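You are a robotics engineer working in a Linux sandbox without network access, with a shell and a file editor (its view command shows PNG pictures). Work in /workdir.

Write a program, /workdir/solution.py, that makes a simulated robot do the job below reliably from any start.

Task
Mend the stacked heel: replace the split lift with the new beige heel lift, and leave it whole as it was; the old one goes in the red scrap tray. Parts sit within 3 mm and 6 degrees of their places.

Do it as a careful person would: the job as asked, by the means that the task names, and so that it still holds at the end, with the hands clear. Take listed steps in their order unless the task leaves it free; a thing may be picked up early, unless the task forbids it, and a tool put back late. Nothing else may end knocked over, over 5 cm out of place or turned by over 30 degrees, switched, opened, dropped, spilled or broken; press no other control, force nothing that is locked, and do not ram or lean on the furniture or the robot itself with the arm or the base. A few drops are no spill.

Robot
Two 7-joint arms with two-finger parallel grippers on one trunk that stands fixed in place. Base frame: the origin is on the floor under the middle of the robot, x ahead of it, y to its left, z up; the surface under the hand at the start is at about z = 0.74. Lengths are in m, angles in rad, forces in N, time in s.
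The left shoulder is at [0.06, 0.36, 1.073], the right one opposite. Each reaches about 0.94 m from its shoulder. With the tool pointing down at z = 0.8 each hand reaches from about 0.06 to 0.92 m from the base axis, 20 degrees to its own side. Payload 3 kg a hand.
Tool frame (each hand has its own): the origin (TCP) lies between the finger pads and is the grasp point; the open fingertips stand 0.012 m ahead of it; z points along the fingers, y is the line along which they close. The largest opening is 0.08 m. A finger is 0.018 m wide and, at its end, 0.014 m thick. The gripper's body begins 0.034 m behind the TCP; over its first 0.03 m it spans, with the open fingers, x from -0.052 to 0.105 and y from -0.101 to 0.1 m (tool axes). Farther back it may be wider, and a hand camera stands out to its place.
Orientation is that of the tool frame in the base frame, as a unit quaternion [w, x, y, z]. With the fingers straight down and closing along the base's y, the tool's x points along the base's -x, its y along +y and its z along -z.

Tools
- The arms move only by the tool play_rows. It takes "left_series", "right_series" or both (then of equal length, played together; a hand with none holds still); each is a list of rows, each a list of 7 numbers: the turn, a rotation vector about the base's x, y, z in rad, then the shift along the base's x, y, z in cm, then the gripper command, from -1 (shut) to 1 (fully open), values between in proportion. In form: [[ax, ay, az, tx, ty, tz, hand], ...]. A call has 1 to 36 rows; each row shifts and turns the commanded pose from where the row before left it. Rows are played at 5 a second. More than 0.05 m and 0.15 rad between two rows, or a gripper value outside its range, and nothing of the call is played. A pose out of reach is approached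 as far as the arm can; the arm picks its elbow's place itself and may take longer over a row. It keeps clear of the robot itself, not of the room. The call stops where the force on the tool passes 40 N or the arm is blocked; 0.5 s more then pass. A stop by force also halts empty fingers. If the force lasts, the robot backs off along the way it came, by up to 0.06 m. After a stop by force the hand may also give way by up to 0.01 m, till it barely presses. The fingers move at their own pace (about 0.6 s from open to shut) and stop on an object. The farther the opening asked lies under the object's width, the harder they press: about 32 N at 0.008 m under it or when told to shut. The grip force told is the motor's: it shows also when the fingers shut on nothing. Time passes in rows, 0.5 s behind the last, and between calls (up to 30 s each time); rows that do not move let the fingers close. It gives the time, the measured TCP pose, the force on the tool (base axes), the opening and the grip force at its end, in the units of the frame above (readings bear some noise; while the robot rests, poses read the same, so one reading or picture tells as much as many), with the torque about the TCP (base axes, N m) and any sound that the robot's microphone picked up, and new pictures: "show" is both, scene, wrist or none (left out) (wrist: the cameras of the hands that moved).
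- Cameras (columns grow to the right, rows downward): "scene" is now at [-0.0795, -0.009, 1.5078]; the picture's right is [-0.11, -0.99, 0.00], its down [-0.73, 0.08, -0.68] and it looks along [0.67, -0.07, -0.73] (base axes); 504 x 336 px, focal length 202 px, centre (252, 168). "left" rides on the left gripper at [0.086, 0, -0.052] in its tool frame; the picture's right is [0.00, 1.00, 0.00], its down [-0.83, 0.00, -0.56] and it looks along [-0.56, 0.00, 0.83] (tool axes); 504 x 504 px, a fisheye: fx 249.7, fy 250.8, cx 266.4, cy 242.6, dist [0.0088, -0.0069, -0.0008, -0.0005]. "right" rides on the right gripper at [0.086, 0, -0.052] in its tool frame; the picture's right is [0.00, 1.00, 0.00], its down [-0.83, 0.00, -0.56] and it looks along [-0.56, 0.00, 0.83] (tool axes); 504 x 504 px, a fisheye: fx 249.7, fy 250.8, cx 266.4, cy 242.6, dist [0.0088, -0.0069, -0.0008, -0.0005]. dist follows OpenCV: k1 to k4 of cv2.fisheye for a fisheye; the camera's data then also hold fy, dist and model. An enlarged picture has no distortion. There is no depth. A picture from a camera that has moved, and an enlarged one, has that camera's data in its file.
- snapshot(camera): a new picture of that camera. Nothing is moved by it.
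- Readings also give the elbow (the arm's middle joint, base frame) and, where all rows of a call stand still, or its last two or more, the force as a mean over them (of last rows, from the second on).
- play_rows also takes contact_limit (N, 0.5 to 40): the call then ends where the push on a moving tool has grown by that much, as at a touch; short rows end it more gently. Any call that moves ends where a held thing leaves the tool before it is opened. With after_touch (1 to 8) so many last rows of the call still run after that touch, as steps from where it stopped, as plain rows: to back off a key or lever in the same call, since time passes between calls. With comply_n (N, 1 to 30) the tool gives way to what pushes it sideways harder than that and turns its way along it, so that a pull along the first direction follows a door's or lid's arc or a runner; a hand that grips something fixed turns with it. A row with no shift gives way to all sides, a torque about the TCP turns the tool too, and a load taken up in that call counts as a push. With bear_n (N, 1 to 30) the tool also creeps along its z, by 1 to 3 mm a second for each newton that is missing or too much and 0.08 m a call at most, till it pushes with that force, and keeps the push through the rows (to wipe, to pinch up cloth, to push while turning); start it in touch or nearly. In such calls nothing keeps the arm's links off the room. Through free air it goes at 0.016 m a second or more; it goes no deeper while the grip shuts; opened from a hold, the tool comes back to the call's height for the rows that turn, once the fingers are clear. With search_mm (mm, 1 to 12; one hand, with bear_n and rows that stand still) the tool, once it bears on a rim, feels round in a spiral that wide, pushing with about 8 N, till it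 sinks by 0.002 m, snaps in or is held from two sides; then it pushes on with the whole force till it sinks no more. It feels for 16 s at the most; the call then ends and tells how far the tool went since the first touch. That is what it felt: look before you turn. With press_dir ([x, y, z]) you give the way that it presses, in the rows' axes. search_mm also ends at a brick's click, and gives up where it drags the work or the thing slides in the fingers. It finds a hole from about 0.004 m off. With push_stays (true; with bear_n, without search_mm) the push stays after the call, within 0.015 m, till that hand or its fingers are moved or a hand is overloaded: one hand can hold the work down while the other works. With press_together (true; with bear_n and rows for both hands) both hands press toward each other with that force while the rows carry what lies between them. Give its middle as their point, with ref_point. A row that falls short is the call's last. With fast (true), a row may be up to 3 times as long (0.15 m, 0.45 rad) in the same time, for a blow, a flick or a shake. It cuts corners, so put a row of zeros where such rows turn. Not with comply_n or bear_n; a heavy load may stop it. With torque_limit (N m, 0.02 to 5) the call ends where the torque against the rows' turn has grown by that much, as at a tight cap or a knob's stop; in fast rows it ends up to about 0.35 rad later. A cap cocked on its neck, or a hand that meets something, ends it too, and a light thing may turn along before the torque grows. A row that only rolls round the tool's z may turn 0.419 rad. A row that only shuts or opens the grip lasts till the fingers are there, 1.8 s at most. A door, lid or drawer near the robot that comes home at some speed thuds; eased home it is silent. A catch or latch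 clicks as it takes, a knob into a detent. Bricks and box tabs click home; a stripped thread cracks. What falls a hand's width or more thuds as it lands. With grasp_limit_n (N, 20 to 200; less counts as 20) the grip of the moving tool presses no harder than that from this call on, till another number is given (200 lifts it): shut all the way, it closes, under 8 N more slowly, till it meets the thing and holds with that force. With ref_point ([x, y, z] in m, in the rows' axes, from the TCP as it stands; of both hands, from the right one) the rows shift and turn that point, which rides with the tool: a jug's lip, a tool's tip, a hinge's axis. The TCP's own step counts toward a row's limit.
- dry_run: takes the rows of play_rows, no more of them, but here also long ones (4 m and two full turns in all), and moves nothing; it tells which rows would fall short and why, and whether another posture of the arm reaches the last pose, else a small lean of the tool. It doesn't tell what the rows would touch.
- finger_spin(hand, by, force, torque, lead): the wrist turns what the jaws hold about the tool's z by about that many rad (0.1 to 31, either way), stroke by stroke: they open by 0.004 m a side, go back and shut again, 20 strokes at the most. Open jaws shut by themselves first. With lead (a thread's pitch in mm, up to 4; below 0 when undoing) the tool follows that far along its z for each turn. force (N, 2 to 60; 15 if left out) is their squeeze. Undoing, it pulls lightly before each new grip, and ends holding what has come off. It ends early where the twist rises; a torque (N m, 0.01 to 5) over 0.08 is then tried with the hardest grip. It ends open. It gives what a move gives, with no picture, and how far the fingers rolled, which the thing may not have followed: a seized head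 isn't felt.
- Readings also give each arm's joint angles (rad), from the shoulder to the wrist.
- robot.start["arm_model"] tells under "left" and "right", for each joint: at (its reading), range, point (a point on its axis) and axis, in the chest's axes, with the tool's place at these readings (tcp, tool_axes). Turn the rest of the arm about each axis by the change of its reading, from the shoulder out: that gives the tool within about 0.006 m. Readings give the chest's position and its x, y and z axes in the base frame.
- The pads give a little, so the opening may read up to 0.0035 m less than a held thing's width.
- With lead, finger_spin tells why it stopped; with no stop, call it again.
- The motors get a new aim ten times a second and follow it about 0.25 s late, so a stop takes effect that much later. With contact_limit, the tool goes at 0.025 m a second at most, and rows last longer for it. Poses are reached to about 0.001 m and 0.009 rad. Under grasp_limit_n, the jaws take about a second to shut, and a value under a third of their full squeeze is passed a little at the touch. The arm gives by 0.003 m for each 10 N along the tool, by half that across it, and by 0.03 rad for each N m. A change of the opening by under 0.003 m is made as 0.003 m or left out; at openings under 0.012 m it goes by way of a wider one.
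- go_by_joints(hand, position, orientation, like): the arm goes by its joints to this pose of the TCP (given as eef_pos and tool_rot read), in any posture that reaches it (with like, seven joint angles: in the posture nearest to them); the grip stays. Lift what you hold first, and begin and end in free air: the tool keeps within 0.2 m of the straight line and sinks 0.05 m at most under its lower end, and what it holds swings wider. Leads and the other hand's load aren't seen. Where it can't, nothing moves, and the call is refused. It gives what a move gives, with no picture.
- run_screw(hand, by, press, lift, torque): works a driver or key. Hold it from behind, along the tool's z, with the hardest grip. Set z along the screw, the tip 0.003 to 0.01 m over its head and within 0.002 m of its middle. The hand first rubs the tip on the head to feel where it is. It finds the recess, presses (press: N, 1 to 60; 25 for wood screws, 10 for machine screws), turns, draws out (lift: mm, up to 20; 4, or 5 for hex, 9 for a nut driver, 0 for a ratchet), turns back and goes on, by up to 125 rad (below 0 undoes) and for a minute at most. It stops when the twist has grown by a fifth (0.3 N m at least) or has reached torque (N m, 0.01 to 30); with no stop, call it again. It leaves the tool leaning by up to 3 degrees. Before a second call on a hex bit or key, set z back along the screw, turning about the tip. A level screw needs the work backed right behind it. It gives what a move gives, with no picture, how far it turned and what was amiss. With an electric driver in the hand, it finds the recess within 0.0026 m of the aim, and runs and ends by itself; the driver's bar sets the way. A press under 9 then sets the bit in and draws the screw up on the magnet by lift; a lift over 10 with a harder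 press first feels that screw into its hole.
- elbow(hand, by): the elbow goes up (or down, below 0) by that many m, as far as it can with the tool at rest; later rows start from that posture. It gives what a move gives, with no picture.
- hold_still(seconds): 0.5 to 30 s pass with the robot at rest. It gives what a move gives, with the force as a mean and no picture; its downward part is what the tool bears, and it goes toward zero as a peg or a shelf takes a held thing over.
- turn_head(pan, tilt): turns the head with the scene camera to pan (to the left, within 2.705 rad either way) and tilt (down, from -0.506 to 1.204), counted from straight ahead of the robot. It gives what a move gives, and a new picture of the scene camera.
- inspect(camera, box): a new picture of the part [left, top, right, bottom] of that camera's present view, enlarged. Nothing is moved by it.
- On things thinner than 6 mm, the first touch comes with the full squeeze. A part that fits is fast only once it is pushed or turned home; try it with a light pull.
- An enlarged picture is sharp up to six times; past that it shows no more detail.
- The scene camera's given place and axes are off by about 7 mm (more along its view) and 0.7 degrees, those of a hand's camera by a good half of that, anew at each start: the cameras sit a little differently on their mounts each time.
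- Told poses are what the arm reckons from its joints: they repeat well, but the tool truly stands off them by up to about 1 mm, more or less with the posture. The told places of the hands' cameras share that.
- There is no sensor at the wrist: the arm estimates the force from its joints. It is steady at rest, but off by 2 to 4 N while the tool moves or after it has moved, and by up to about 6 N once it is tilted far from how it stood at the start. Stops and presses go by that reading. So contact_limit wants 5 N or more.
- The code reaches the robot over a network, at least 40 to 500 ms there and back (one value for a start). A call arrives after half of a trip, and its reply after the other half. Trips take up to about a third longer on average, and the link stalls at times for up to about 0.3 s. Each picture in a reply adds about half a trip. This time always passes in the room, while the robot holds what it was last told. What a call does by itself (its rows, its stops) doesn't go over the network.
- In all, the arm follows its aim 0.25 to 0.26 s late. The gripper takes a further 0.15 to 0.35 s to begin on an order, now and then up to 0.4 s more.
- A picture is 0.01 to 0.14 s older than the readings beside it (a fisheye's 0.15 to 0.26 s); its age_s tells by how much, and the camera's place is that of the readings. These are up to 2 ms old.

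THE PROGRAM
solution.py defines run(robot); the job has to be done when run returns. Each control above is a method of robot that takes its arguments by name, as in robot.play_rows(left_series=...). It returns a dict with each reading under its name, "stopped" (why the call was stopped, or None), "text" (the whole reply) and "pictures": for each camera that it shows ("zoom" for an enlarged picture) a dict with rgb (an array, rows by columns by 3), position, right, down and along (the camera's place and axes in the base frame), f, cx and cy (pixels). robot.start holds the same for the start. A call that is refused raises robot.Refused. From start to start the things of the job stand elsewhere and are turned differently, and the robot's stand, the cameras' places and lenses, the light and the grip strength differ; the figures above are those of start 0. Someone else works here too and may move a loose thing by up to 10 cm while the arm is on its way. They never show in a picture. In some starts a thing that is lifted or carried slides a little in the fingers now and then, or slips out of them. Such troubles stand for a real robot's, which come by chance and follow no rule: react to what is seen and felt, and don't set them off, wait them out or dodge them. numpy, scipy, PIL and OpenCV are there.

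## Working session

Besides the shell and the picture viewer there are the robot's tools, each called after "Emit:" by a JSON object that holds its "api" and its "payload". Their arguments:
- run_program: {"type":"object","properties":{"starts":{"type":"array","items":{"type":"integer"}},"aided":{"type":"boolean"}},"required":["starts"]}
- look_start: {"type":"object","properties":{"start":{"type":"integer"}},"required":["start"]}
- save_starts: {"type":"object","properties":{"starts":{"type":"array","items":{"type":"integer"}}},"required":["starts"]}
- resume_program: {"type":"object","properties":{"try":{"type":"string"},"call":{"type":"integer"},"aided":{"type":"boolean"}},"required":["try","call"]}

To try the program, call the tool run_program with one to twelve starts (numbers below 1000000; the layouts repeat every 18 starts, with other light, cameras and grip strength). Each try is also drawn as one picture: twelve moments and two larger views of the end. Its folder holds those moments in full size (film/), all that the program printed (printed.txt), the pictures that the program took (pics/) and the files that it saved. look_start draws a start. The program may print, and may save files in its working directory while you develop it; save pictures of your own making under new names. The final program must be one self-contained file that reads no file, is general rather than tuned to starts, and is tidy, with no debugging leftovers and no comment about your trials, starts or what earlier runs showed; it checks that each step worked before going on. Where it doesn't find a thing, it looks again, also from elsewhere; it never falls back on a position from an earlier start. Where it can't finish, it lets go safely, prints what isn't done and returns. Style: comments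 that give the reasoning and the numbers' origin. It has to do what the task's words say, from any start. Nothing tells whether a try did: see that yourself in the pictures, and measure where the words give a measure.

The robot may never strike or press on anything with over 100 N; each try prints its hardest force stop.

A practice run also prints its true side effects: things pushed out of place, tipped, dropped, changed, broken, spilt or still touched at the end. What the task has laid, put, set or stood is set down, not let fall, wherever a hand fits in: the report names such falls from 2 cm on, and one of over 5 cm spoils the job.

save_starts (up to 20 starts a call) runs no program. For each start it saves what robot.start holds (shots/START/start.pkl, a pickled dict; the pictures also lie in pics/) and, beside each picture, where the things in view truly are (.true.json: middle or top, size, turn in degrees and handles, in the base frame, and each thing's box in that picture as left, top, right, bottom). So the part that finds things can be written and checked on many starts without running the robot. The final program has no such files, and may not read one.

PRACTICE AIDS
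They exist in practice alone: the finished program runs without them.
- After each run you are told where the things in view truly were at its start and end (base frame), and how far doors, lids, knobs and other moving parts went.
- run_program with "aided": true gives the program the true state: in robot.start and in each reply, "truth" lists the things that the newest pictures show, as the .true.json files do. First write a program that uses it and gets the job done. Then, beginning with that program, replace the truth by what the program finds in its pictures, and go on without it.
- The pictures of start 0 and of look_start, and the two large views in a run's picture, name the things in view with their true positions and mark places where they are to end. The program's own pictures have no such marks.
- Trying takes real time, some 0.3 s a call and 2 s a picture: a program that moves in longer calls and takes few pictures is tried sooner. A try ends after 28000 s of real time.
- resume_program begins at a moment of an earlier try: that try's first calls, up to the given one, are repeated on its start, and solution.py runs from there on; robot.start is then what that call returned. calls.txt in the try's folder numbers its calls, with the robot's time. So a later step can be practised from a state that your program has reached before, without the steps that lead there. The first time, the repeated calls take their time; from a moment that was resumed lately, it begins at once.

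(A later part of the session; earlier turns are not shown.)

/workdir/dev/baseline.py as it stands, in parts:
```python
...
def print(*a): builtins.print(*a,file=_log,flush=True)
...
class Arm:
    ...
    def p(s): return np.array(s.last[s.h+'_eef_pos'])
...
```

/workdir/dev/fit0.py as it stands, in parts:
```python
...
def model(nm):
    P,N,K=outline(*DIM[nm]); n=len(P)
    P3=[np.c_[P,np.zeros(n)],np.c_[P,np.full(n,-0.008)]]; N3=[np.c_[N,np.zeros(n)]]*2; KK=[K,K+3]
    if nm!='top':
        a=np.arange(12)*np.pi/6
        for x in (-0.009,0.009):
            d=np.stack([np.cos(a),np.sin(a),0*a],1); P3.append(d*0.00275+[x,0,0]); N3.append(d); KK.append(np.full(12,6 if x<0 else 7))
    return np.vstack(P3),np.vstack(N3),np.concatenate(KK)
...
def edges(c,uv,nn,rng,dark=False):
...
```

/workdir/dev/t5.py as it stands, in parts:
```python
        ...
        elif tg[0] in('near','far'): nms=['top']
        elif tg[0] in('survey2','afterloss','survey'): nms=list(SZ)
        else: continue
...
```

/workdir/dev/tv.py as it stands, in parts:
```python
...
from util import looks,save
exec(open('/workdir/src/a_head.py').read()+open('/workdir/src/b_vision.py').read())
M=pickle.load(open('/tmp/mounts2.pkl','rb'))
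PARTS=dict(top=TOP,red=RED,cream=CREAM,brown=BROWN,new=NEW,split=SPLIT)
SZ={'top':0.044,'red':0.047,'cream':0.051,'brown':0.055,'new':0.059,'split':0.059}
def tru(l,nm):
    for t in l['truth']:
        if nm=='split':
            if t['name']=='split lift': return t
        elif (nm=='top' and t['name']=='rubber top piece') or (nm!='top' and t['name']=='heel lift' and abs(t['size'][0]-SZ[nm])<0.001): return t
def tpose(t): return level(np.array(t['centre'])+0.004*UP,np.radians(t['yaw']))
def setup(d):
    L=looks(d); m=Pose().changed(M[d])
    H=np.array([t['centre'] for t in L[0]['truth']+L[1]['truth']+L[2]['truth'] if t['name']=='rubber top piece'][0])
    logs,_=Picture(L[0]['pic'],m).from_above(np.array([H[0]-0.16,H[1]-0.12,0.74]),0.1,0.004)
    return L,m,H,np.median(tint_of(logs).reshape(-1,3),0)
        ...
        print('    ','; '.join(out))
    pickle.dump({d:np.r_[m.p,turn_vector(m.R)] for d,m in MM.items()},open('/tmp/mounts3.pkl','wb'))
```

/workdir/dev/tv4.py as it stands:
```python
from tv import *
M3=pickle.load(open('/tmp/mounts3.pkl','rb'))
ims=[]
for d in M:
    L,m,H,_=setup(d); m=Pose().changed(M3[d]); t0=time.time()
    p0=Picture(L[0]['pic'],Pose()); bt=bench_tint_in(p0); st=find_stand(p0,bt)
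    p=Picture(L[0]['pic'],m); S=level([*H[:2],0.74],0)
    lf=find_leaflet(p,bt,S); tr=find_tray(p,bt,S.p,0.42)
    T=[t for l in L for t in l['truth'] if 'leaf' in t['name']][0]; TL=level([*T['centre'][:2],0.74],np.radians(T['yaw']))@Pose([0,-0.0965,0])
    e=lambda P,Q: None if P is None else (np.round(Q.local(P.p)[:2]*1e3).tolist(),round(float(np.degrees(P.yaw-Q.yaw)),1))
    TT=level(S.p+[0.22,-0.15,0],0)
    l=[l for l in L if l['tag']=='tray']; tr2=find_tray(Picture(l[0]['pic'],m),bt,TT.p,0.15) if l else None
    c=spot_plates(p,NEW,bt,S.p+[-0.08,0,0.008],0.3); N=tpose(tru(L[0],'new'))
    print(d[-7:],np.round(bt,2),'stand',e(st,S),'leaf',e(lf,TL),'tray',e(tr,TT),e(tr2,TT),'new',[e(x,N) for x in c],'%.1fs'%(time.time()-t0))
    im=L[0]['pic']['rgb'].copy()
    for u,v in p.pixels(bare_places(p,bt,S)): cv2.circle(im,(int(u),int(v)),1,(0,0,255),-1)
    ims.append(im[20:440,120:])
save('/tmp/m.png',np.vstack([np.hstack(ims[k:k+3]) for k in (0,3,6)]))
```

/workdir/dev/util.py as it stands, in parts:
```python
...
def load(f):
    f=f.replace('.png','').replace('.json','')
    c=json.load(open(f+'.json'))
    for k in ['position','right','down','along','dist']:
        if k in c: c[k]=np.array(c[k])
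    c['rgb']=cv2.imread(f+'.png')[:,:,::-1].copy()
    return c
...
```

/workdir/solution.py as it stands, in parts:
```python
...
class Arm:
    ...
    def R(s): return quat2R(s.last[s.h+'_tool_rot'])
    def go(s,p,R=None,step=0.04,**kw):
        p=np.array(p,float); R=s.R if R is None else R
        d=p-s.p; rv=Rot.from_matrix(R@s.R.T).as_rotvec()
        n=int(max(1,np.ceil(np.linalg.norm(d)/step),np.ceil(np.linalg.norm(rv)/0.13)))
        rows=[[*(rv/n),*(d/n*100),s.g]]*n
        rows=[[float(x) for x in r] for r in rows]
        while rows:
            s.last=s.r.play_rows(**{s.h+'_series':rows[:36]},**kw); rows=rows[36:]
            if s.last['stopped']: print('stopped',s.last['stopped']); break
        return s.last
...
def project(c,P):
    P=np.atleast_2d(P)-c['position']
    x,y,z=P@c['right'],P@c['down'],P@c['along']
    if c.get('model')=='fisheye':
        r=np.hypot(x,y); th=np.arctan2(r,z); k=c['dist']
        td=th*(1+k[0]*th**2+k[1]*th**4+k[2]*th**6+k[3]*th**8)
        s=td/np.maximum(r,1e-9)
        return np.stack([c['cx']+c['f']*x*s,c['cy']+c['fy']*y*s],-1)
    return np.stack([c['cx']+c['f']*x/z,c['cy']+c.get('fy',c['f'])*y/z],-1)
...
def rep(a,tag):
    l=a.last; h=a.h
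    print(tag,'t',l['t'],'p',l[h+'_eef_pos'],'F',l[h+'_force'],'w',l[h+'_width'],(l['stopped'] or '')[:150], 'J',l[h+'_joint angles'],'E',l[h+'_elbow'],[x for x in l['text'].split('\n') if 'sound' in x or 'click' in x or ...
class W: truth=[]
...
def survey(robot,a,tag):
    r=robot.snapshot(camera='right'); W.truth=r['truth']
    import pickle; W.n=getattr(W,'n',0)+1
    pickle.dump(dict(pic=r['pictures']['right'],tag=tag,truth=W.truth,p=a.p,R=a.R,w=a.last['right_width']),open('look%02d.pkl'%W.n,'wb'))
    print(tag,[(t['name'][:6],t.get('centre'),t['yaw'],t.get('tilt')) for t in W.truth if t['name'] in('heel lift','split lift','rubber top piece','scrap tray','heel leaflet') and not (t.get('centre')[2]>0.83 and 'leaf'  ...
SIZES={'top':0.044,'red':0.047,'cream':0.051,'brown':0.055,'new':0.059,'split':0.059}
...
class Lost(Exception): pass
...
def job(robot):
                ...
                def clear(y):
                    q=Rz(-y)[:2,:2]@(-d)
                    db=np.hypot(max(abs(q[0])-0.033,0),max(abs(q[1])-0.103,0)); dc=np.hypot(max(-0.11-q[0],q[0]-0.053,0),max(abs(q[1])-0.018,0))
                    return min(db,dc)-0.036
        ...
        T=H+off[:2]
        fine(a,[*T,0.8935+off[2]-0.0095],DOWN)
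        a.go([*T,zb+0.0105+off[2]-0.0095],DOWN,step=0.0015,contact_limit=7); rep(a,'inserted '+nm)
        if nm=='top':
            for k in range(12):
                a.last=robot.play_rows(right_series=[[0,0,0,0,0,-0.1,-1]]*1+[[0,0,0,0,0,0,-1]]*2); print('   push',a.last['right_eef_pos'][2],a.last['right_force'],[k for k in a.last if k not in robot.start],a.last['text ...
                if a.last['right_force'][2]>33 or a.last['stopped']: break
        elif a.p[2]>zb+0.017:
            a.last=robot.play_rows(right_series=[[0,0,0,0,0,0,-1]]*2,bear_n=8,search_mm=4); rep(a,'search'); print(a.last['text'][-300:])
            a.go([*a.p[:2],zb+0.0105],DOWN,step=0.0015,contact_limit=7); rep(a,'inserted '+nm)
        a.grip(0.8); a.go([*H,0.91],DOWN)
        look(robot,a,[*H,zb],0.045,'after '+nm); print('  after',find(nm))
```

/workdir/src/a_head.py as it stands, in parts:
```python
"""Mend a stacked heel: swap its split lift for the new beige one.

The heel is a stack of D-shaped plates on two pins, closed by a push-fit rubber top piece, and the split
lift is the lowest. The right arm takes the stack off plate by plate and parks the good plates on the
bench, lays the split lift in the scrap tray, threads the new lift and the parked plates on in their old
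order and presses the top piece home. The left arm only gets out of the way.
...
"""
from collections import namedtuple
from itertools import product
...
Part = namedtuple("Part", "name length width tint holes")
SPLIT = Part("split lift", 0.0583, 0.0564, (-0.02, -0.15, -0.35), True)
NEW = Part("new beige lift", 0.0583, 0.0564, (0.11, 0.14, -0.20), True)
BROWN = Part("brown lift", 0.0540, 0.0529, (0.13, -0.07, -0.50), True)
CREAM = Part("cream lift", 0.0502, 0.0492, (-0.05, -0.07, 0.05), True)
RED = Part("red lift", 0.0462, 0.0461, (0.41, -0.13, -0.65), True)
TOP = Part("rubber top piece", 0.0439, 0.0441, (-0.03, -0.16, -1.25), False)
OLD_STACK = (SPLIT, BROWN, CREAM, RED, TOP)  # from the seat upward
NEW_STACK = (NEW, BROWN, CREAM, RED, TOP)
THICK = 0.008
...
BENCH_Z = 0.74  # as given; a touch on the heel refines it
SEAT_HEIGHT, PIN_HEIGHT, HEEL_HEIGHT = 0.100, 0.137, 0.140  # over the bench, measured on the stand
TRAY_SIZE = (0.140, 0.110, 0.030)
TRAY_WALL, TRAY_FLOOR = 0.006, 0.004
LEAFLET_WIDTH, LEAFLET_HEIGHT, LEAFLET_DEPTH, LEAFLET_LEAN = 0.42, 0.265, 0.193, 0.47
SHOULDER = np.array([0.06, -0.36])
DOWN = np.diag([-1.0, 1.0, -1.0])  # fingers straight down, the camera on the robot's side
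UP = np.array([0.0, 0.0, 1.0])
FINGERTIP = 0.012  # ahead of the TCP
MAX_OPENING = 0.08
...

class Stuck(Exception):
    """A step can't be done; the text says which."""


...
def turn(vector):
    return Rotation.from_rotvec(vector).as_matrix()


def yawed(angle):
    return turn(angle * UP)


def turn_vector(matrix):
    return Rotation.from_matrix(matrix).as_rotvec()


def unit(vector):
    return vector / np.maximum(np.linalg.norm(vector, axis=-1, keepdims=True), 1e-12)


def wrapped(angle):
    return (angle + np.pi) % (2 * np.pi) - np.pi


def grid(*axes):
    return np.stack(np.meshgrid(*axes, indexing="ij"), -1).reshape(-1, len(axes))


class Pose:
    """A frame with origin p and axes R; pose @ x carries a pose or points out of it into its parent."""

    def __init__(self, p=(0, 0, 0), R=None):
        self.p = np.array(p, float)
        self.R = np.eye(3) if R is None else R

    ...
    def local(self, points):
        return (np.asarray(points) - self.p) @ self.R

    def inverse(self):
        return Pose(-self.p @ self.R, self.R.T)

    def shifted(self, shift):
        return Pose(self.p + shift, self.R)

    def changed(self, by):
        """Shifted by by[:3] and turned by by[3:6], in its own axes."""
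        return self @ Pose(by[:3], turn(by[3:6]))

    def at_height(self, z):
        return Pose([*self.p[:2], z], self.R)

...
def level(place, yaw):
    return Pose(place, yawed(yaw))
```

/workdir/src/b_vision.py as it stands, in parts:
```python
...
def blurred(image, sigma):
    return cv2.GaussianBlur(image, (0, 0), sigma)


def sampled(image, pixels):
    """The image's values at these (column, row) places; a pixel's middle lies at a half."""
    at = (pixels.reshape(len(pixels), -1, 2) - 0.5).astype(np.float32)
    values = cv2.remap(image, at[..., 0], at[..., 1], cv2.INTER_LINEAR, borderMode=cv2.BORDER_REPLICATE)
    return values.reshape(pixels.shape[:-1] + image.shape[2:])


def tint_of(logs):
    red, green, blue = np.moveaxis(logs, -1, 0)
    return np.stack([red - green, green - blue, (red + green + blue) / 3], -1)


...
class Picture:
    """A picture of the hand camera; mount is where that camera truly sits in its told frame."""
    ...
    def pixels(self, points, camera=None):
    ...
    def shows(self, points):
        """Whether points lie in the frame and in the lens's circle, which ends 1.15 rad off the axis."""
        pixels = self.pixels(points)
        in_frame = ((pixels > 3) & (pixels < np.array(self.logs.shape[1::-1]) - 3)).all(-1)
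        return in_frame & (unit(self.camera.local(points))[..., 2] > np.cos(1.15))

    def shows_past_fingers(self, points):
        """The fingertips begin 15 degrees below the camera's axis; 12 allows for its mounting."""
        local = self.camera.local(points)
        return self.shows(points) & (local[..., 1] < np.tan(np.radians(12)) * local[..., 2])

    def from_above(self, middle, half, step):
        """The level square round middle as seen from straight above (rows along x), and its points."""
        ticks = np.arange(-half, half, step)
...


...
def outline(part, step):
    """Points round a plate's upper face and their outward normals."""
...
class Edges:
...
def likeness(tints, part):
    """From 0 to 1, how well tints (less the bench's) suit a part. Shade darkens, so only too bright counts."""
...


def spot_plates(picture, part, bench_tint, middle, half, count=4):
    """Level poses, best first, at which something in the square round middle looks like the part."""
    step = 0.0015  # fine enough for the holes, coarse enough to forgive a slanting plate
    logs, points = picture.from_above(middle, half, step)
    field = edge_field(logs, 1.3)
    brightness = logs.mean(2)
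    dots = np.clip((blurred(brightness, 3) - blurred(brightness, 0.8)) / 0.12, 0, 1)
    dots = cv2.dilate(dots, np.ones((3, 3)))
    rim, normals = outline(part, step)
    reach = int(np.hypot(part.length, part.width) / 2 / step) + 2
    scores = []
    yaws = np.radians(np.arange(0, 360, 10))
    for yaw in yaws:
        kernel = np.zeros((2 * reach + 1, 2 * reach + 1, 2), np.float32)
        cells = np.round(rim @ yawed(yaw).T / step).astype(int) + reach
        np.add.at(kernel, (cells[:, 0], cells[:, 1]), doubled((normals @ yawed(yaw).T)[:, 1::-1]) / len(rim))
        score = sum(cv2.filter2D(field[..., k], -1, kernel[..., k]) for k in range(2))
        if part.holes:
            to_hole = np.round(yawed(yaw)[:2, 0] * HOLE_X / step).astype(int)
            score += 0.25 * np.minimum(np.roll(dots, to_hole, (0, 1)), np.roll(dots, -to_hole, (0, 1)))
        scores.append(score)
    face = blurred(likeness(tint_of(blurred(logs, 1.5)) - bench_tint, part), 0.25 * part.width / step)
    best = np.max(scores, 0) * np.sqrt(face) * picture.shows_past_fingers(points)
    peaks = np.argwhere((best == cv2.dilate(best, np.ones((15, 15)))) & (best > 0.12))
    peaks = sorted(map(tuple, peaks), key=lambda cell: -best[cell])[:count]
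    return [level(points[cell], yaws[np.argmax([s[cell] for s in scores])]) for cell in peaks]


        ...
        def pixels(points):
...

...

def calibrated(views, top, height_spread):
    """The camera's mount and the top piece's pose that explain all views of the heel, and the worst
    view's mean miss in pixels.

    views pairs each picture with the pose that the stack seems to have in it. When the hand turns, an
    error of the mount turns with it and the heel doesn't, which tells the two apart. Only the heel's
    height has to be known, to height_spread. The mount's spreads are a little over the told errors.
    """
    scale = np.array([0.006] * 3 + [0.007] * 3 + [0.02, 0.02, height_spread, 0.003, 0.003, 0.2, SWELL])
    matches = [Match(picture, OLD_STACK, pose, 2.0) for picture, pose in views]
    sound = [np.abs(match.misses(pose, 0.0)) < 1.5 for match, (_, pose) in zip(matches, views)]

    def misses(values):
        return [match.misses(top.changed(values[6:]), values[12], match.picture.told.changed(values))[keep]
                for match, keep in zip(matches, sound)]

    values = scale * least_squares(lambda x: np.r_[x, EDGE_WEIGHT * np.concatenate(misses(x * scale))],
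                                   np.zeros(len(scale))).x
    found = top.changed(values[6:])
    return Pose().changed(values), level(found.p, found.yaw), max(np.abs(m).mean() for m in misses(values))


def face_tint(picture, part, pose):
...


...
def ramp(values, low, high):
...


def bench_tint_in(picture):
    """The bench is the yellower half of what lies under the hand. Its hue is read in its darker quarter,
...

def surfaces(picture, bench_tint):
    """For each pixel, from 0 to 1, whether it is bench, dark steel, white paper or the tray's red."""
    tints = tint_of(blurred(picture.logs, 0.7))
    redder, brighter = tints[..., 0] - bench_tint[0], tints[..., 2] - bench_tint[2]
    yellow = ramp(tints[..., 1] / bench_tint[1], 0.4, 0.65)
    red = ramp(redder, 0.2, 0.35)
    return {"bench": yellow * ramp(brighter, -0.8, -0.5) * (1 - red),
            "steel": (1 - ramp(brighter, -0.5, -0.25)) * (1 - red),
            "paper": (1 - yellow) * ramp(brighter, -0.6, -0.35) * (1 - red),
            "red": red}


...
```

View /tmp/m.png

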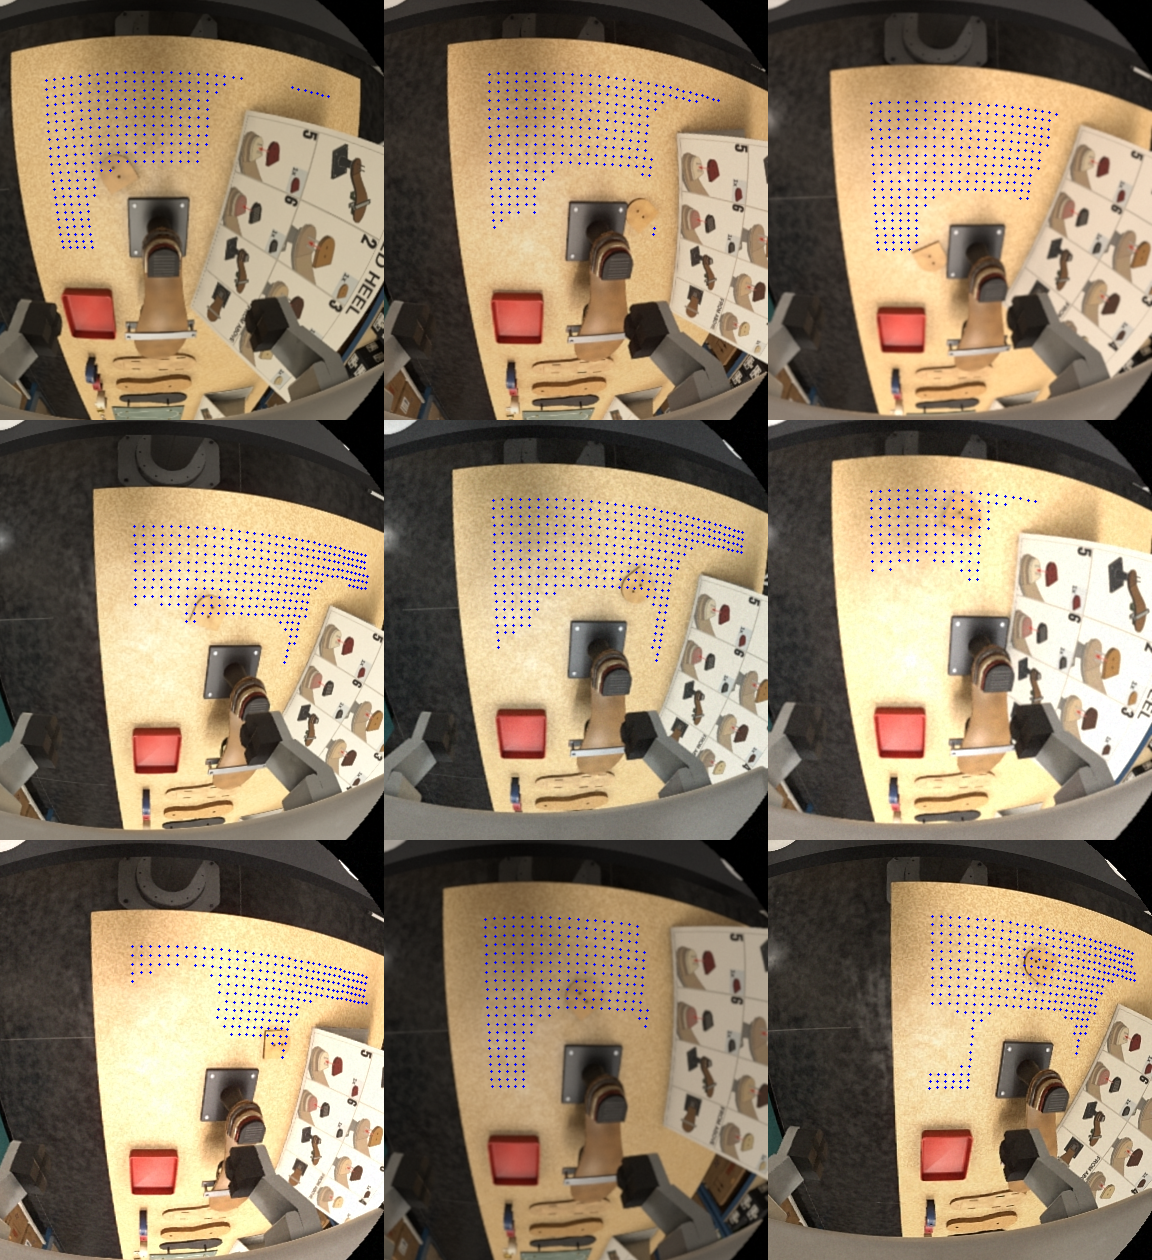

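```bash
cd /workdir && cat > dev/tv5.py <<'EOF'
from tv import *
M3=pickle.load(open('/tmp/mounts3.pkl','rb'))
out={}
for d in M:
    L,m,H,_=setup(d); m=Pose().changed(M3[d]); p=Picture(L[0]['pic'],m); bt=bench_tint_in(p); S=level([*H[:2],0.74],0)
    T=[t for l in L for t in l['truth'] if 'leaf' in t['name']][0]; TL=level([*T['centre'][:2],0.74],np.radians(T['yaw']))@Pose([0,-0.0965,0])
    tn=tint_of(blurred(p.logs,0.7))
    def st(P):
        t=sampled(tn,p.pixels(P)); return 'v/vb %s l %s'%(np.round(np.percentile(t[:,1]/bt[1],[5,50,95]),2),np.round(np.percentile(t[:,2]-bt[2],[5,50,95]),2))
    s=0.012
    print(d[-7:],'bench',st(S@grid(np.arange(-0.28,0.12,0.005),np.arange(-0.23,-0.13,0.005),[0.])),'| paper',st(TL@grid(np.arange(-0.2,0.0,0.005),[s*0.45],[s*0.9])),'| plate',st(S@grid(np.arange(-0.045,0.06,0.005),[-0.047,-0.035],[0.012])))
    for l in L:
        tg=l['tag'].split()
        if tg[0] in('pre','low','held','high','after'): nms=[tg[1]]
        elif tg[0] in('survey2','afterloss','survey'): nms=list(SZ)
        else: continue
        for nm in nms:
            t=tru(l,nm)
            if t is None or (len(nms)>1 and t['centre'][2]>0.8): continue
            pp=Picture(l['pic'],m)
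            if pp.shows(tpose(t).p): out.setdefault((nm,'open' if len(nms)>1 or tg[0]=='high' else 'low' if tg[0] in('low','after') else 'hand'),[]).append(face_tint(pp,PARTS[nm],tpose(t))-bt)
for k in sorted(out):
    a=np.array(out[k]); print(k,len(a),np.round(a.mean(0),2),np.round(a.min(0),2),np.round(a.max(0),2))
EOF
python3 dev/tv5.py
```

```text
_start1 bench v/vb [0.78 0.85 0.92] l [0.08 0.14 0.19] | paper v/vb [0.38 0.51 0.66] l [-0.43 -0.34  0.1 ] | plate v/vb [0.17 0.19 0.23] l [-0.22 -0.13 -0.06]
_start0 bench v/vb [0.61 0.74 1.  ] l [-0.2   0.12  0.21] | paper v/vb [0.36 0.49 0.62] l [-0.32 -0.23  0.17] | plate v/vb [0.14 0.16 0.19] l [-0.39 -0.26 -0.17]
_start2 bench v/vb [0.69 0.8  0.97] l [-0.19  0.09  0.13] | paper v/vb [0.37 0.44 0.57] l [-0.39 -0.28 -0.02] | plate v/vb [0.11 0.13 0.14] l [-0.47 -0.35 -0.26]
_start4 bench v/vb [0.54 0.69 0.99] l [-0.2   0.1   0.15] | paper v/vb [0.36 0.43 0.58] l [-0.32 -0.21  0.01] | plate v/vb [0.1  0.12 0.14] l [-0.54 -0.43 -0.34]
_start7 bench v/vb [0.6  0.73 1.01] l [-0.2   0.13  0.2 ] | paper v/vb [0.25 0.32 0.44] l [-0.25 -0.16  0.07] | plate v/vb [-0.04 -0.02  0.  ] l [-0.37 -0.28 -0.21]
_start9 bench v/vb [0.38 0.68 0.99] l [-0.16  0.13  0.17] | paper v/vb [0.26 0.31 0.43] l [-0.35 -0.1   0.12] | plate v/vb [0.01 0.03 0.06] l [-0.31 -0.23 -0.08]
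start11 bench v/vb [0.39 0.66 0.99] l [-0.17  0.08  0.12] | paper v/vb [0.35 0.4  0.52] l [-0.18 -0.1   0.05] | plate v/vb [0.09 0.12 0.16] l [-0.49 -0.4  -0.34]
start12 bench v/vb [0.65 0.78 1.01] l [-0.22  0.12  0.21] | paper v/vb [0.34 0.52 0.65] l [-0.38 -0.3   0.16] | plate v/vb [0.1  0.11 0.13] l [-0.41 -0.33  0.05]
start14 bench v/vb [0.6  0.73 0.96] l [-0.15  0.09  0.15] | paper v/vb [0.4  0.48 0.61] l [-0.39 -0.28 -0.06] | plate v/vb [0.14 0.17 0.19] l [-0.63 -0.58 -0.46]
('brown', 'hand') 13 [ 0.11 -0.08 -1.66] [ 0.08 -0.11 -1.75] [ 0.12 -0.05 -1.56]
('brown', 'low') 8 [ 0.05 -0.18 -0.9 ] [ 0.04 -0.19 -1.02] [ 0.06 -0.16 -0.85]
('brown', 'open') 13 [ 0.04 -0.18 -0.35] [-0.04 -0.21 -0.49] [ 0.11 -0.12 -0.26]
('cream', 'hand') 11 [-0.05 -0.06 -0.89] [-0.06 -0.08 -0.93] [-0.04 -0.05 -0.77]
('cream', 'low') 6 [-0.08 -0.11 -0.18] [-0.09 -0.13 -0.28] [-0.07 -0.1  -0.06]
('cream', 'open') 15 [-0.16 -0.2   0.21] [-0.21 -0.3   0.09] [-0.11 -0.15  0.36]
('new', 'hand') 4 [ 0.09  0.1  -1.18] [ 0.08  0.09 -1.26] [ 0.09  0.12 -1.05]
('new', 'low') 12 [ 0.07  0.06 -0.45] [ 0.05  0.   -0.82] [ 0.11  0.16 -0.35]
('new', 'open') 32 [ 0.03  0.03 -0.08] [-0.05 -0.05 -0.27] [0.07 0.12 0.05]
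('red', 'hand') 11 [ 0.42 -0.16 -1.59] [ 0.37 -0.18 -1.68] [ 0.46 -0.14 -1.48]
('red', 'low') 4 [ 0.34 -0.23 -0.91] [ 0.3  -0.25 -1.05] [ 0.38 -0.21 -0.66]
('red', 'open') 15 [ 0.33 -0.24 -0.5 ] [ 0.24 -0.26 -0.68] [ 0.42 -0.21 -0.34]
('split', 'hand') 9 [-0.09 -0.21 -1.33] [-0.1  -0.23 -1.47] [-0.08 -0.19 -1.22]
('split', 'open') 15 [-0.11 -0.25 -0.19] [-0.12 -0.27 -0.33] [-0.1  -0.23 -0.11]
('top', 'hand') 11 [-0.1  -0.22 -1.9 ] [-0.11 -0.25 -2.02] [-0.08 -0.2  -1.77]
('top', 'low') 4 [-0.11 -0.24 -1.53] [-0.12 -0.27 -1.76] [-0.1  -0.21 -1.3 ]
('top', 'open') 15 [-0.12 -0.27 -1.07] [-0.14 -0.28 -1.26] [-0.1  -0.25 -0.75]
```

```bash
cd /workdir && python3 - <<'EOF'
s=open('src/a_head.py').read()
for a,b in (("(-0.02, -0.15, -0.35)","(-0.10, -0.24, -0.20)"),("(0.11, 0.14, -0.20)","(0.05, 0.05, -0.08)"),("(0.13, -0.07, -0.50)","(0.06, -0.15, -0.35)"),("(-0.05, -0.07, 0.05)","(-0.12, -0.15, 0.20)"),("(0.41, -0.13, -0.65)","(0.35, -0.22, -0.50)"),("(-0.03, -0.16, -1.25)","(-0.11, -0.25, -1.05)")):
    assert a in s; s=s.replace(a,b)
open('src/a_head.py','w').write(s)
s=open('src/b_vision.py').read()
a=s.index('def surfaces')
s=s[:a]+'''def tints_in(picture, bench_tint):
    return tint_of(blurred(picture.logs, 0.7)) - bench_tint


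def rectangle(x_from, x_to, half_width):
    """Points round a rectangle on the bench, each with its outward normal."""
    shares = np.linspace(0.1, 0.9, 9)
    rim = [(x_from + (x_to - x_from) * s, side * half_width, 0, 0, side, 0) for s in shares for side in (1, -1)]
    rim += [(x, (2 * s - 1) * half_width, 0, side, 0, 0) for s in shares for x, side in ((x_from, -1), (x_to, 1))]
    return rim


def find_border(picture, tints, parts_them, border, height, start, reach, turn_reach):
    """The level pose near start that suits a thing's border best, and how well, from 0 to 1.

    parts_them(inner, outer) rates the tints just inside and outside each point of the border. A thing
    of some height hides its own foot on the sides that face away, so there its upper edge is taken.
    """
    points, normals = np.hsplit(np.array(border, float), 2)
    pose = start
    for step, turn_step in ((0.01, 0.07), (0.002, 0.014)):
        ticks = np.arange(-reach, reach + step / 2, step)
        places = pose.p + grid(ticks, ticks, [0.0])
        yaws = pose.yaw + np.arange(-turn_reach, turn_reach + turn_step / 2, turn_step)
        merits = []
        for yaw in yaws:
            rim, outward = places[:, None] + points @ yawed(yaw).T, normals @ yawed(yaw).T
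            rim += height * UP * (((picture.camera.p - rim) * outward).sum(-1, keepdims=True) < 0)
            margin = (0.003 + 0.6 * step) * outward
            inner, outer = (np.moveaxis(sampled(tints, picture.pixels(rim + side * margin)), -1, 0)
                            for side in (-1, 1))
            merits.append((parts_them(inner, outer) * picture.shows(rim)).mean(1))
        merits = np.array(merits)
        best_yaw, best_place = np.unravel_index(merits.argmax(), merits.shape)
        # The margins leave a plateau of equally good poses; its middle is the answer.
        plateau = ((merits >= 0.95 * merits.max()) & (np.abs(yaws - yaws[best_yaw]) < 0.2)[:, None]
                   & (np.linalg.norm(places - places[best_place], axis=1) < 0.025))
        which_yaw, which_place = np.nonzero(plateau)
        pose = level(places[which_place].mean(0), yaws[which_yaw].mean())
        reach, turn_reach = 0.014, 0.1
    return pose, merits.max()


def find_stand(picture, bench_tint):
    """The foot of the heel's axis, x toward the toe, from the stand's base plate; or None."""
    def steel_on_bench(inner, outer):
        grey = ramp(-inner[1] / bench_tint[1], 0.55, 0.7) * ramp(-inner[0], -0.1, 0.0)
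        return grey * ramp(outer[2] - inner[2], 0.05, 0.25) * ramp(outer[2], -0.6, -0.3)

    start = level([picture.camera.p[0] + 0.08, picture.camera.p[1] + 0.05, BENCH_Z], 0.0)
    pose, merit = find_border(picture, tints_in(picture, bench_tint), steel_on_bench,
                              rectangle(*PLATE_X, PLATE_HALF_WIDTH), PLATE_HEIGHT, start, 0.25, 0.63)
    return pose if merit > 0.4 else None  # the shoe hides up to half of the plate's border


def find_leaflet(picture, bench_tint, stand):
    """The middle of the leaflet's foot, y toward its back, or None. It stands left of the shoe."""
    def paper_on_bench(inner, outer):
        return ramp(outer[1] - inner[1], 0.02, 0.08) * ramp(inner[2], -0.65, -0.45) * ramp(outer[2], -0.6, -0.3)

    half = LEAFLET_WIDTH / 2
    border = [(x, 0, 0, 0, -1, 0) for x in np.linspace(0.01 - half, half - 0.01, 24)]
    border += [(side * half, s * np.sin(LEAFLET_LEAN), s * np.cos(LEAFLET_LEAN), side, 0, 0)
               for s in np.linspace(0.01, 0.08, 8) for side in (1, -1)]
    pose, merit = find_border(picture, tints_in(picture, bench_tint), paper_on_bench, border, 0.0,
                              stand @ Pose([0, 0.22, 0]), 0.2, 0.56)
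    return pose if merit > 0.25 else None


def find_tray(picture, bench_tint, near, reach):
    """The middle of the tray's foot, x along its length, or None. It is the largest red thing around."""
    def red_on_bench(inner, outer):
        return ramp(inner[0], 0.2, 0.35) * ramp(inner[0] - outer[0], 0.15, 0.3)

    tints, step = tints_in(picture, bench_tint), 0.004
    _, points = picture.from_above(near + 0.5 * TRAY_SIZE[2] * UP, reach, step)
    red = (sampled(tints, picture.pixels(points))[..., 0] > 0.25) & picture.shows(points)
    count, labels, stats, _ = cv2.connectedComponentsWithStats(red.astype(np.uint8))
    areas = stats[1:, cv2.CC_STAT_AREA] * step ** 2
    if count < 2 or areas.max() < 0.35 * TRAY_SIZE[0] * TRAY_SIZE[1]:
        return None
    middle = points[labels == 1 + areas.argmax()].mean(0)
    border = rectangle(-TRAY_SIZE[0] / 2, TRAY_SIZE[0] / 2, TRAY_SIZE[1] / 2)
    pose, merit = find_border(picture, tints, red_on_bench, border, TRAY_SIZE[2],
                              level([*middle[:2], near[2]], 0.0), 0.05, 0.5 * np.pi)
    return pose if merit > 0.5 else None


def bare_places(picture, bench_tint, stand):
    """Places round the stand with nothing but bench within 6 cm, so also that far from its edges."""
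    step = 0.005
    _, points = picture.from_above(stand.p, 0.4, step)
    redder, yellower, brighter = np.moveaxis(sampled(tints_in(picture, bench_tint), picture.pixels(points)), -1, 0)
    bench = (redder < 0.2) & (yellower > -0.75 * bench_tint[1]) & (brighter > -0.55)
    bare = cv2.medianBlur((bench & picture.shows_past_fingers(points)).astype(np.uint8), 3)
    room = step * cv2.distanceTransform(np.pad(bare, 1), cv2.DIST_L2, 5)[1:-1, 1:-1]
    return points[::3, ::3][room[::3, ::3] > 0.06]

'''
open('src/b_vision.py','w').write(s)
s=open('src/a_head.py').read()
s=s.replace("TRAY_SIZE = ","PLATE_X, PLATE_HALF_WIDTH, PLATE_HEIGHT = (-0.050, 0.068), 0.054, 0.012  # its base, from the heel's axis\nTRAY_SIZE = ")
open('src/a_head.py','w').write(s)
s=open('dev/tv4.py').read()
s=s.replace("ims=[]\n","ims=[]\nimport tv\n_fb=find_border\ndef fb(*a):\n    r=_fb(*a); print('%.2f'%r[1],end=' '); return r\ntv.find_border=fb\n",1).replace("[e(x,N) for x in c]","[e(x,N) for x in c[:1]]")
open('dev/tv4.py','w').write(s)
EOF
python3 dev/tv4.py
```

```text
0.70 1.00 0.82 0.67 _start1 [0.19 0.39 5.08] stand ([-1.0, -0.0], 0.3) leaf ([-2.0, -1.0], -0.3) tray ([-3.0, -3.0], -0.0) ([-1.0, 7.0], -0.4) new [([-4.0, 0.0], 0.0)] 1.5s
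0.63 0.86 0.99 0.69 _start0 [0.22 0.38 5.12] stand ([6.0, 2.0], -0.1) leaf ([1.0, 2.0], 0.7) tray ([3.0, 0.0], 0.4) ([0.0, 6.0], 0.5) new [([-1.0, -1.0], 0.0)] 1.5s
0.56 0.79 0.75 _start2 [0.21 0.34 5.3 ] stand ([1.0, 2.0], 0.3) leaf ([1.0, 2.0], 0.2) tray ([-2.0, 1.0], 0.2) None new [([1.0, 2.0], -6.0)] 1.4s
0.41 0.67 0.75 0.70 _start4 [0.17 0.33 5.34] stand ([-0.0, 3.0], 1.2) leaf ([-1.0, 2.0], -1.1) tray ([-11.0, 1.0], -0.1) ([-1.0, 6.0], 0.2) new [([-5.0, -1.0], 0.0)] 1.4s
0.61 0.59 0.86 0.69 _start7 [0.14 0.31 5.24] stand ([3.0, 3.0], 0.7) leaf ([102.0, 10.0], 3.7) tray ([-1.0, 3.0], 0.8) ([-1.0, 5.0], 0.7) new [([-1.0, 3.0], -1.0)] 1.4s
0.67 0.50 0.75 0.68 _start9 [0.18 0.33 5.36] stand ([-7.0, 2.0], -0.5) leaf ([-2.0, 16.0], 5.3) tray ([-6.0, -0.0], -0.3) ([-1.0, 7.0], 0.7) new [([-2.0, 0.0], -4.0)] 1.4s
0.45 0.66 0.96 0.71 start11 [0.21 0.33 5.41] stand ([8.0, 0.0], 0.3) leaf ([3.0, 4.0], 0.3) tray ([1.0, 1.0], 0.0) ([-2.0, 9.0], 0.6) new [([-2.0, 0.0], 4.0)] 1.5s
0.65 1.00 0.75 0.68 start12 [0.2  0.36 4.93] stand ([8.0, -5.0], -0.1) leaf ([-2.0, -3.0], -0.0) tray ([-3.0, -2.0], 0.2) ([-1.0, 7.0], 0.6) new [([-4.0, -4.0], -1.0)] 1.4s
0.35 0.62 1.00 0.72 start14 [0.2  0.36 5.28] stand None leaf ([109.0, 12.0], 3.0) tray ([2.0, -0.0], -0.2) ([-2.0, 6.0], 0.2) new [([-2.0, 1.0], -1.0)] 1.3s
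```

```bash
cd /workdir && python3 - <<'EOF'
s=open('src/b_vision.py').read()
s=s.replace("""    for step, turn_step in ((0.01, 0.07), (0.002, 0.014)):
        ticks""","""    for step in (0.01, 0.002):
        turn_step = 0.7 * step / np.abs(points).max()
        ticks""")
s=s.replace("reach, turn_reach = 0.014, 0.1","reach, turn_reach = 1.4 * step, 1.4 * turn_step")
s=s.replace("""        grey = ramp(-inner[1] / bench_tint[1], 0.55, 0.7) * ramp(-inner[0], -0.1, 0.0)
        return grey * ramp(outer[2] - inner[2], 0.05, 0.25) * ramp(outer[2], -0.6, -0.3)
""","""        grey = ramp(-inner[1] / bench_tint[1], 0.5, 0.65) * ramp(-inner[0], -0.1, 0.0) * ramp(-inner[2], -0.05, 0.1)
        return grey * ramp(outer[1] - inner[1], 0.02, 0.08) * ramp(outer[2], -0.7, -0.45)
""")
s=s.replace("return pose if merit > 0.4 else None  # the shoe hides up to half","return pose if merit > 0.3 else None  # the shoe may hide over half")
s=s.replace("""        return ramp(outer[1] - inner[1], 0.02, 0.08) * ramp(inner[2], -0.65, -0.45) * ramp(outer[2], -0.6, -0.3)
""","""        paper = ramp(-inner[1] / bench_tint[1], 0.25, 0.45) * ramp(inner[2], -0.65, -0.45)
        return paper * ramp(outer[1] - inner[1], 0.01, 0.06) * ramp(outer[2], -0.6, -0.3)
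""")
open('src/b_vision.py','w').write(s)
EOF
python3 dev/tv4.py
```

```text
0.77 1.00 0.82 0.67 _start1 [0.19 0.39 5.08] stand ([-1.0, -0.0], -0.1) leaf ([-1.0, -0.0], -0.2) tray ([-3.0, -3.0], 0.2) ([-1.0, 7.0], -0.3) new [([-4.0, 0.0], 0.0)] 1.5s
0.67 0.89 0.99 0.69 _start0 [0.22 0.38 5.12] stand ([5.0, 3.0], 0.4) leaf ([2.0, 3.0], 0.9) tray ([3.0, 1.0], 0.0) ([0.0, 6.0], 0.4) new [([-1.0, -1.0], 0.0)] 1.4s
0.64 0.80 0.75 _start2 [0.21 0.34 5.3 ] stand ([1.0, 2.0], 1.1) leaf ([2.0, 4.0], 0.2) tray ([-2.0, 1.0], 0.3) None new [([1.0, 2.0], -6.0)] 1.5s
0.57 0.70 0.75 0.69 _start4 [0.17 0.33 5.34] stand ([1.0, 3.0], 0.5) leaf ([-1.0, 4.0], -1.1) tray ([-11.0, 1.0], -0.1) ([-0.0, 6.0], 0.1) new [([-5.0, -1.0], 0.0)] 1.4s
0.63 0.67 0.86 0.68 _start7 [0.14 0.31 5.24] stand ([3.0, 4.0], 0.9) leaf ([-1.0, 5.0], 0.5) tray ([-1.0, 3.0], 0.5) ([0.0, 5.0], 0.7) new [([-1.0, 3.0], -1.0)] 1.4s
0.63 0.49 0.75 0.68 _start9 [0.18 0.33 5.36] stand ([-7.0, 1.0], -0.5) leaf ([1.0, 17.0], 5.1) tray ([-6.0, -0.0], -0.2) ([-1.0, 7.0], 0.4) new [([-2.0, 0.0], -4.0)] 1.4s
0.55 0.70 0.96 0.71 start11 [0.21 0.33 5.41] stand ([8.0, 0.0], -0.1) leaf ([4.0, 8.0], 0.1) tray ([1.0, 1.0], 0.1) ([-2.0, 9.0], 0.9) new [([-2.0, 0.0], 4.0)] 1.5s
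0.70 1.00 0.75 0.68 start12 [0.2  0.36 4.93] stand ([8.0, -5.0], -0.2) leaf ([-1.0, -1.0], 0.1) tray ([-3.0, -2.0], 0.4) ([-1.0, 7.0], 0.5) new [([-4.0, -4.0], -1.0)] 1.4s
0.47 0.59 1.00 0.71 start14 [0.2  0.36 5.28] stand ([3.0, 3.0], -0.5) leaf ([106.0, 13.0], 2.9) tray ([2.0, -1.0], -0.2) ([-2.0, 5.0], 0.3) new [([-2.0, 1.0], -1.0)] 1.5s
```

```bash
cd /workdir && cat > src/c_room.py <<'EOF'

# ---------------------------------------------------------------- room for the hand

class Solid:
    """A box from low to high in some frame, its upright edges rounded to a radius."""

    def __init__(self, frame, low, high, radius=0.0):
        self.frame = frame @ Pose(np.add(low, high) / 2)
        self.half, self.radius = np.subtract(high, low) / 2, radius

    def distance(self, points):
        over = np.abs(self.frame.local(points)) - self.half
        flat = over[..., :2] + self.radius
        side = np.linalg.norm(np.maximum(flat, 0), axis=-1) + np.minimum(flat.max(-1), 0) - self.radius
        return (np.hypot(np.maximum(side, 0), np.maximum(over[..., 2], 0))
                + np.minimum(np.maximum(side, over[..., 2]), 0))


def column(frame, x, y, radius, bottom, top):
    return Solid(frame, (x - radius, y - radius, bottom), (x + radius, y + radius, top), radius)


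def stand_solids(stand, layers):
    """Base plate, bolts, post, seat, stack, pins, the rising sole and its clamp, as measured."""
    solids = [Solid(stand, (PLATE_X[0], -PLATE_HALF_WIDTH, 0), (PLATE_X[1], PLATE_HALF_WIDTH, PLATE_HEIGHT)),
              column(stand, 0.006, 0, 0.022, 0, 0.08), column(stand, 0, 0, 0.035, 0.078, SEAT_HEIGHT),
              column(stand, 0, 0, 0.028, SEAT_HEIGHT, SEAT_HEIGHT + layers * THICK),
              Solid(stand, (-0.011, -0.002, SEAT_HEIGHT), (0.011, 0.002, PIN_HEIGHT))]
    solids += [column(stand, x, y, 0.006, 0, 0.018) for x in (-0.037, 0.056) for y in (-0.042, 0.042)]
    return solids + [Solid(stand, (x_from, -half, bottom), (x_to, half, top)) for x_from, x_to, half, bottom, top in (
        (0.0, 0.06, 0.034, 0.075, 0.103), (0.06, 0.10, 0.038, 0.080, 0.120), (0.10, 0.14, 0.047, 0.080, 0.138),
        (0.14, 0.228, 0.053, 0.085, 0.152), (0.135, 0.165, 0.068, 0.090, 0.158))]


def leaflet_solids(leaflet):
    """Its leaning face, a centimetre proud for what the picture can't tell, and the prop behind it."""
    half = LEAFLET_WIDTH / 2 + 0.01
    face = leaflet @ Pose(R=turn([-LEAFLET_LEAN, 0, 0]))
    return [Solid(face, (-half, -0.01, -0.02), (half, 0.04, LEAFLET_HEIGHT / np.cos(LEAFLET_LEAN) + 0.01)),
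            Solid(leaflet, (-half, 0.06, 0), (half, LEAFLET_DEPTH + 0.01, 0.1))]


def tray_solids(tray):
    x, y, height = TRAY_SIZE[0] / 2, TRAY_SIZE[1] / 2, TRAY_SIZE[2]
    return [Solid(tray, low, high) for low, high in (
        ((-x, -y, -0.02), (x, y, TRAY_FLOOR - 0.001)),
        ((-x, -y, 0), (TRAY_WALL - x, y, height)), ((x - TRAY_WALL, -y, 0), (x, y, height)),
        ((-x, -y, 0), (x, TRAY_WALL - y, height)), ((-x, y - TRAY_WALL, 0), (x, y, height)))]


def plate_solids(part, pose):
    x, y = part.length / 2, part.width / 2
    return [column(pose, y - x, 0, y, -THICK, 0), Solid(pose, (y - x, -y, -THICK), (x, y, 0))]


def box_skin(low, high, step):
    points = grid(*(np.linspace(a, b, int(np.ceil(abs(b - a) / step)) + 1) for a, b in zip(low, high)))
    return points[(np.isclose(points, low) | np.isclose(points, high)).any(1)]


# In the tool's frame: the gripper's body, the block behind it, the camera and the wrist.
HAND_POINTS = np.vstack([box_skin((-0.022, -0.102, -0.045), (0.022, 0.102, -0.034), 0.015),
                         box_skin((-0.033, -0.102, -0.125), (0.033, 0.102, -0.046), 0.022),
                         box_skin((-0.052, -0.015, -0.085), (-0.033, 0.015, -0.045), 0.02),
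                         box_skin((0.033, -0.016, -0.081), (0.108, 0.016, -0.046), 0.019),
                         box_skin((-0.05, -0.05, -0.27), (0.05, 0.05, -0.125), 0.05)])


def finger_points(opening):
    """Each finger is 14 mm thick at its end and 26 mm from 2.5 cm farther back."""
    rings = [grid([-0.0105, 0, 0.0105], opening / 2 + np.linspace(0, thick, 3), [z]) for z, thick in (
        (FINGERTIP, 0.014), (0.004, 0.014), (-0.005, 0.014), (-0.013, 0.021), (-0.022, 0.026), (-0.03, 0.026))]
    return np.vstack(rings + [ring * [1, -1, 1] for ring in rings])


def tool_yaw(tool):
    """The hand's turn about the vertical, within the one turn that is centred on the wrist's range.

    The last joint runs from -3.65 to 2.08 and reads the bearing from the shoulder less this turn.
    """
    middle = np.arctan2(*(tool.p[:2] - SHOULDER)[::-1]) + 0.785
    return middle + wrapped(Pose(R=tool.R @ DOWN).yaw - middle), middle


def wrist_allows(tool):
    yaw, middle = tool_yaw(tool)
    return abs(yaw - middle) < 2.6  # half the range is 2.86


def radius_of(place):
    return np.linalg.norm(place[..., :2] - SHOULDER, axis=-1)


def between(start, goal, step):
    """Poses from start to goal, turning the way that the wrist's range allows; rows may turn 0.15 rad."""
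    yaws = [tool_yaw(pose)[0] for pose in (start, goal)]
    leans = [turn_vector(pose.R @ DOWN @ yawed(-yaw)) for pose, yaw in zip((start, goal), yaws)]
    swing = abs(yaws[1] - yaws[0]) + np.linalg.norm(leans[1] - leans[0])
    count = int(np.ceil(max(np.linalg.norm(goal.p - start.p) / step, swing / 0.13, 1)))
    return [Pose(start.p + s * (goal.p - start.p),
                 turn(leans[0] + s * (leans[1] - leans[0])) @ yawed(yaws[0] + s * (yaws[1] - yaws[0])) @ DOWN)
            for s in np.linspace(0, 1, count + 1)]


def backed(tool, by):
    return tool @ Pose([0, 0, -by])


class Scene:
    """What is known of the bench and the things on it."""

    def __init__(self):
        self.bench_tint = self.stand = self.leaflet = self.tray = None
        self.bare = np.zeros((0, 3))
        self.stack = list(OLD_STACK)
        self.lying = {}  # the last seen pose of each loose part

    @property
    def bench_z(self):
        return self.stand.p[2]

    def seat(self, layer):
        """The pose of the plate that lies in this layer of the heel, the lowest being 0."""
        return self.stand @ Pose([0, 0, SEAT_HEIGHT + (layer + 1) * THICK])

    def in_tray(self, pose):
        if self.tray is None:
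            return False
        return bool(np.all(np.abs(self.tray.local(pose.p)) < np.multiply(TRAY_SIZE, [0.4, 0.4, 1])))

    def solids(self, without=None):
        solids = stand_solids(self.stand, len(self.stack))
        solids += leaflet_solids(self.leaflet) if self.leaflet else []
        solids += tray_solids(self.tray) if self.tray else []
        for part, pose in self.lying.items():
            solids += plate_solids(part, pose) if part is not without else []
        return solids

    def room(self, tools, opening, solids, load=()):
        """The least spare room of the hand over these poses, and of load, points that it carries.

        The fingers are placed to a millimetre or two; the body gets 5 mm more for its coarser model.
        """
        close = np.vstack([finger_points(opening), np.reshape(load, (-1, 3))])
        points = np.vstack([close, HAND_POINTS])
        margins = np.where(np.arange(len(points)) < len(close), 0.0, 0.005)
        world = np.array([tool @ points for tool in tools])
        gaps = np.min([solid.distance(world) for solid in solids], 0) - 0.001
        return (np.minimum(gaps, world[..., 2] - self.bench_z) - margins).min()

    def hides(self, eye, target):
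        """Whether the stand or the leaflet lies on the line of sight."""
        line = target + np.linspace(0.012, np.linalg.norm(eye - target), 60)[:, None] * unit(eye - target)
        solids = stand_solids(self.stand, len(self.stack)) + (leaflet_solids(self.leaflet) if self.leaflet else [])
        return min(solid.distance(line).min() for solid in solids) < -0.002


# A grasp is the tool's pose in the part's frame. The plain one has the pads on the straight sides, the
# camera behind the round back, and the fingertips 2 mm short of the underside so that they take one plate.
Grasp = namedtuple("Grasp", "tool opening plain")
TIP_GAP = 0.002
PLAIN = Pose([0, 0, FINGERTIP + TIP_GAP - THICK], DOWN)


def grasps_for(part):
    """Ways to pinch a plate's rim, the best first: from four sides, leaning, off centre, shallow or tight."""
    rated = []
    for quarter, lean, shift, shallow, play in product(
            range(4), (0, 0.2, -0.2, 0.4, -0.4, 0.6, 0.75), (0, 0.005, -0.005, 0.012, -0.012), (0, 0.002),
            (0.014, 0.006)):
        toward_breast = shift * (1, 0, -1, 0)[quarter]
        if abs(shift) > 0.006 and toward_breast <= 0:
            continue  # the pads would miss the widest place of the round part
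        # A leaning pad holds by its lower corner, so that corner is what lies on the middle.
        corner = 0.0105 * np.sign(lean)
        tool = (Pose(R=yawed(quarter * np.pi / 2)) @ Pose([shift, 0, TIP_GAP + shallow - THICK], turn([0, lean, 0]))
                @ Pose([-corner * min(1, abs(lean) / 0.6), 0, FINGERTIP], DOWN))
        tool = tool.shifted(UP * (0.0105 - abs(corner) * min(1, abs(lean) / 0.6)) * abs(np.sin(lean)))
        span = part.length if quarter % 2 else part.width
        cost = 3 * (quarter != 0) + 4 * abs(lean) + 100 * abs(shift) + 500 * shallow + 0.7 * (play < 0.01)
        rated.append((cost, Grasp(tool, span + play, quarter == 0 and lean == 0)))
    return [grasp for _, grasp in sorted(rated, key=lambda pair: pair[0])]

EOF
cat > src/d_arm.py <<'EOF'

# ---------------------------------------------------------------- the arm

def pose_in(reading, hand):
    w, x, y, z = reading[hand + "_tool_rot"]
    return Pose(reading[hand + "_eef_pos"], Rotation.from_quat([x, y, z, w]).as_matrix())


def rows_along(poses, opening):
    grip = 2 * opening / MAX_OPENING - 1
    return [[*map(float, turn_vector(b.R @ a.R.T)), *map(float, 100 * (b.p - a.p)), float(grip)]
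            for a, b in zip(poses, poses[1:])]


class Arm:
    """One arm, its gripper and its camera."""

    def __init__(self, robot, hand):
        self.robot, self.hand, self.reading = robot, hand, robot.start
        self.opening = MAX_OPENING  # as asked, not as measured
        self.held = self.hold = None  # the part in the fingers and its pose in the tool's frame
        self.lens = Picture(robot.start["pictures"][hand], Pose())
        self.told_camera = self.pose.inverse() @ self.lens.told
        self.mount = Pose()

    @property
    def pose(self):
        return pose_in(self.reading, self.hand)

    @property
    def width(self):
        return self.reading[self.hand + "_width"]

    @property
    def eye(self):
        """The camera's place in the tool's frame."""
        return (self.told_camera @ self.mount).p

    def play(self, rows, **options):
        """Plays rows and tells whether all of them ran."""
        for first in range(0, len(rows), 36):
            self.reading = self.robot.play_rows(**{self.hand + "_series": rows[first:first + 36]}, **options)
            if self.held and self.width < 0.6 * self.held.width:
                raise Slipped
            if self.reading["stopped"]:
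                return False
        return True

    def stay(self, rows, **options):
        return self.play(rows_along([Pose()] * (rows + 1), self.opening), **options)

    def move(self, goal, step=0.04, **options):
        """Goes straight to goal, by step a row. Two still rows let it settle, as pictures lag behind."""
        return self.play(rows_along(between(self.pose, goal, step) + [goal] * 2, self.opening), **options)

    def settle(self, goal, step=0.04):
        """Goes to goal and takes out the millimetre that a long move leaves."""
        if not self.move(goal, step):
            raise Blocked
        for _ in range(2):
            if np.linalg.norm(self.pose.p - goal.p) > 0.0003:
                self.move(goal, step)

    def feel(self, goal, step=0.0015):
        """Creeps to goal and tells whether it met something; 6 N is just over the force reading's error."""
        return not self.move(goal, step, contact_limit=6)

    def grip(self, opening):
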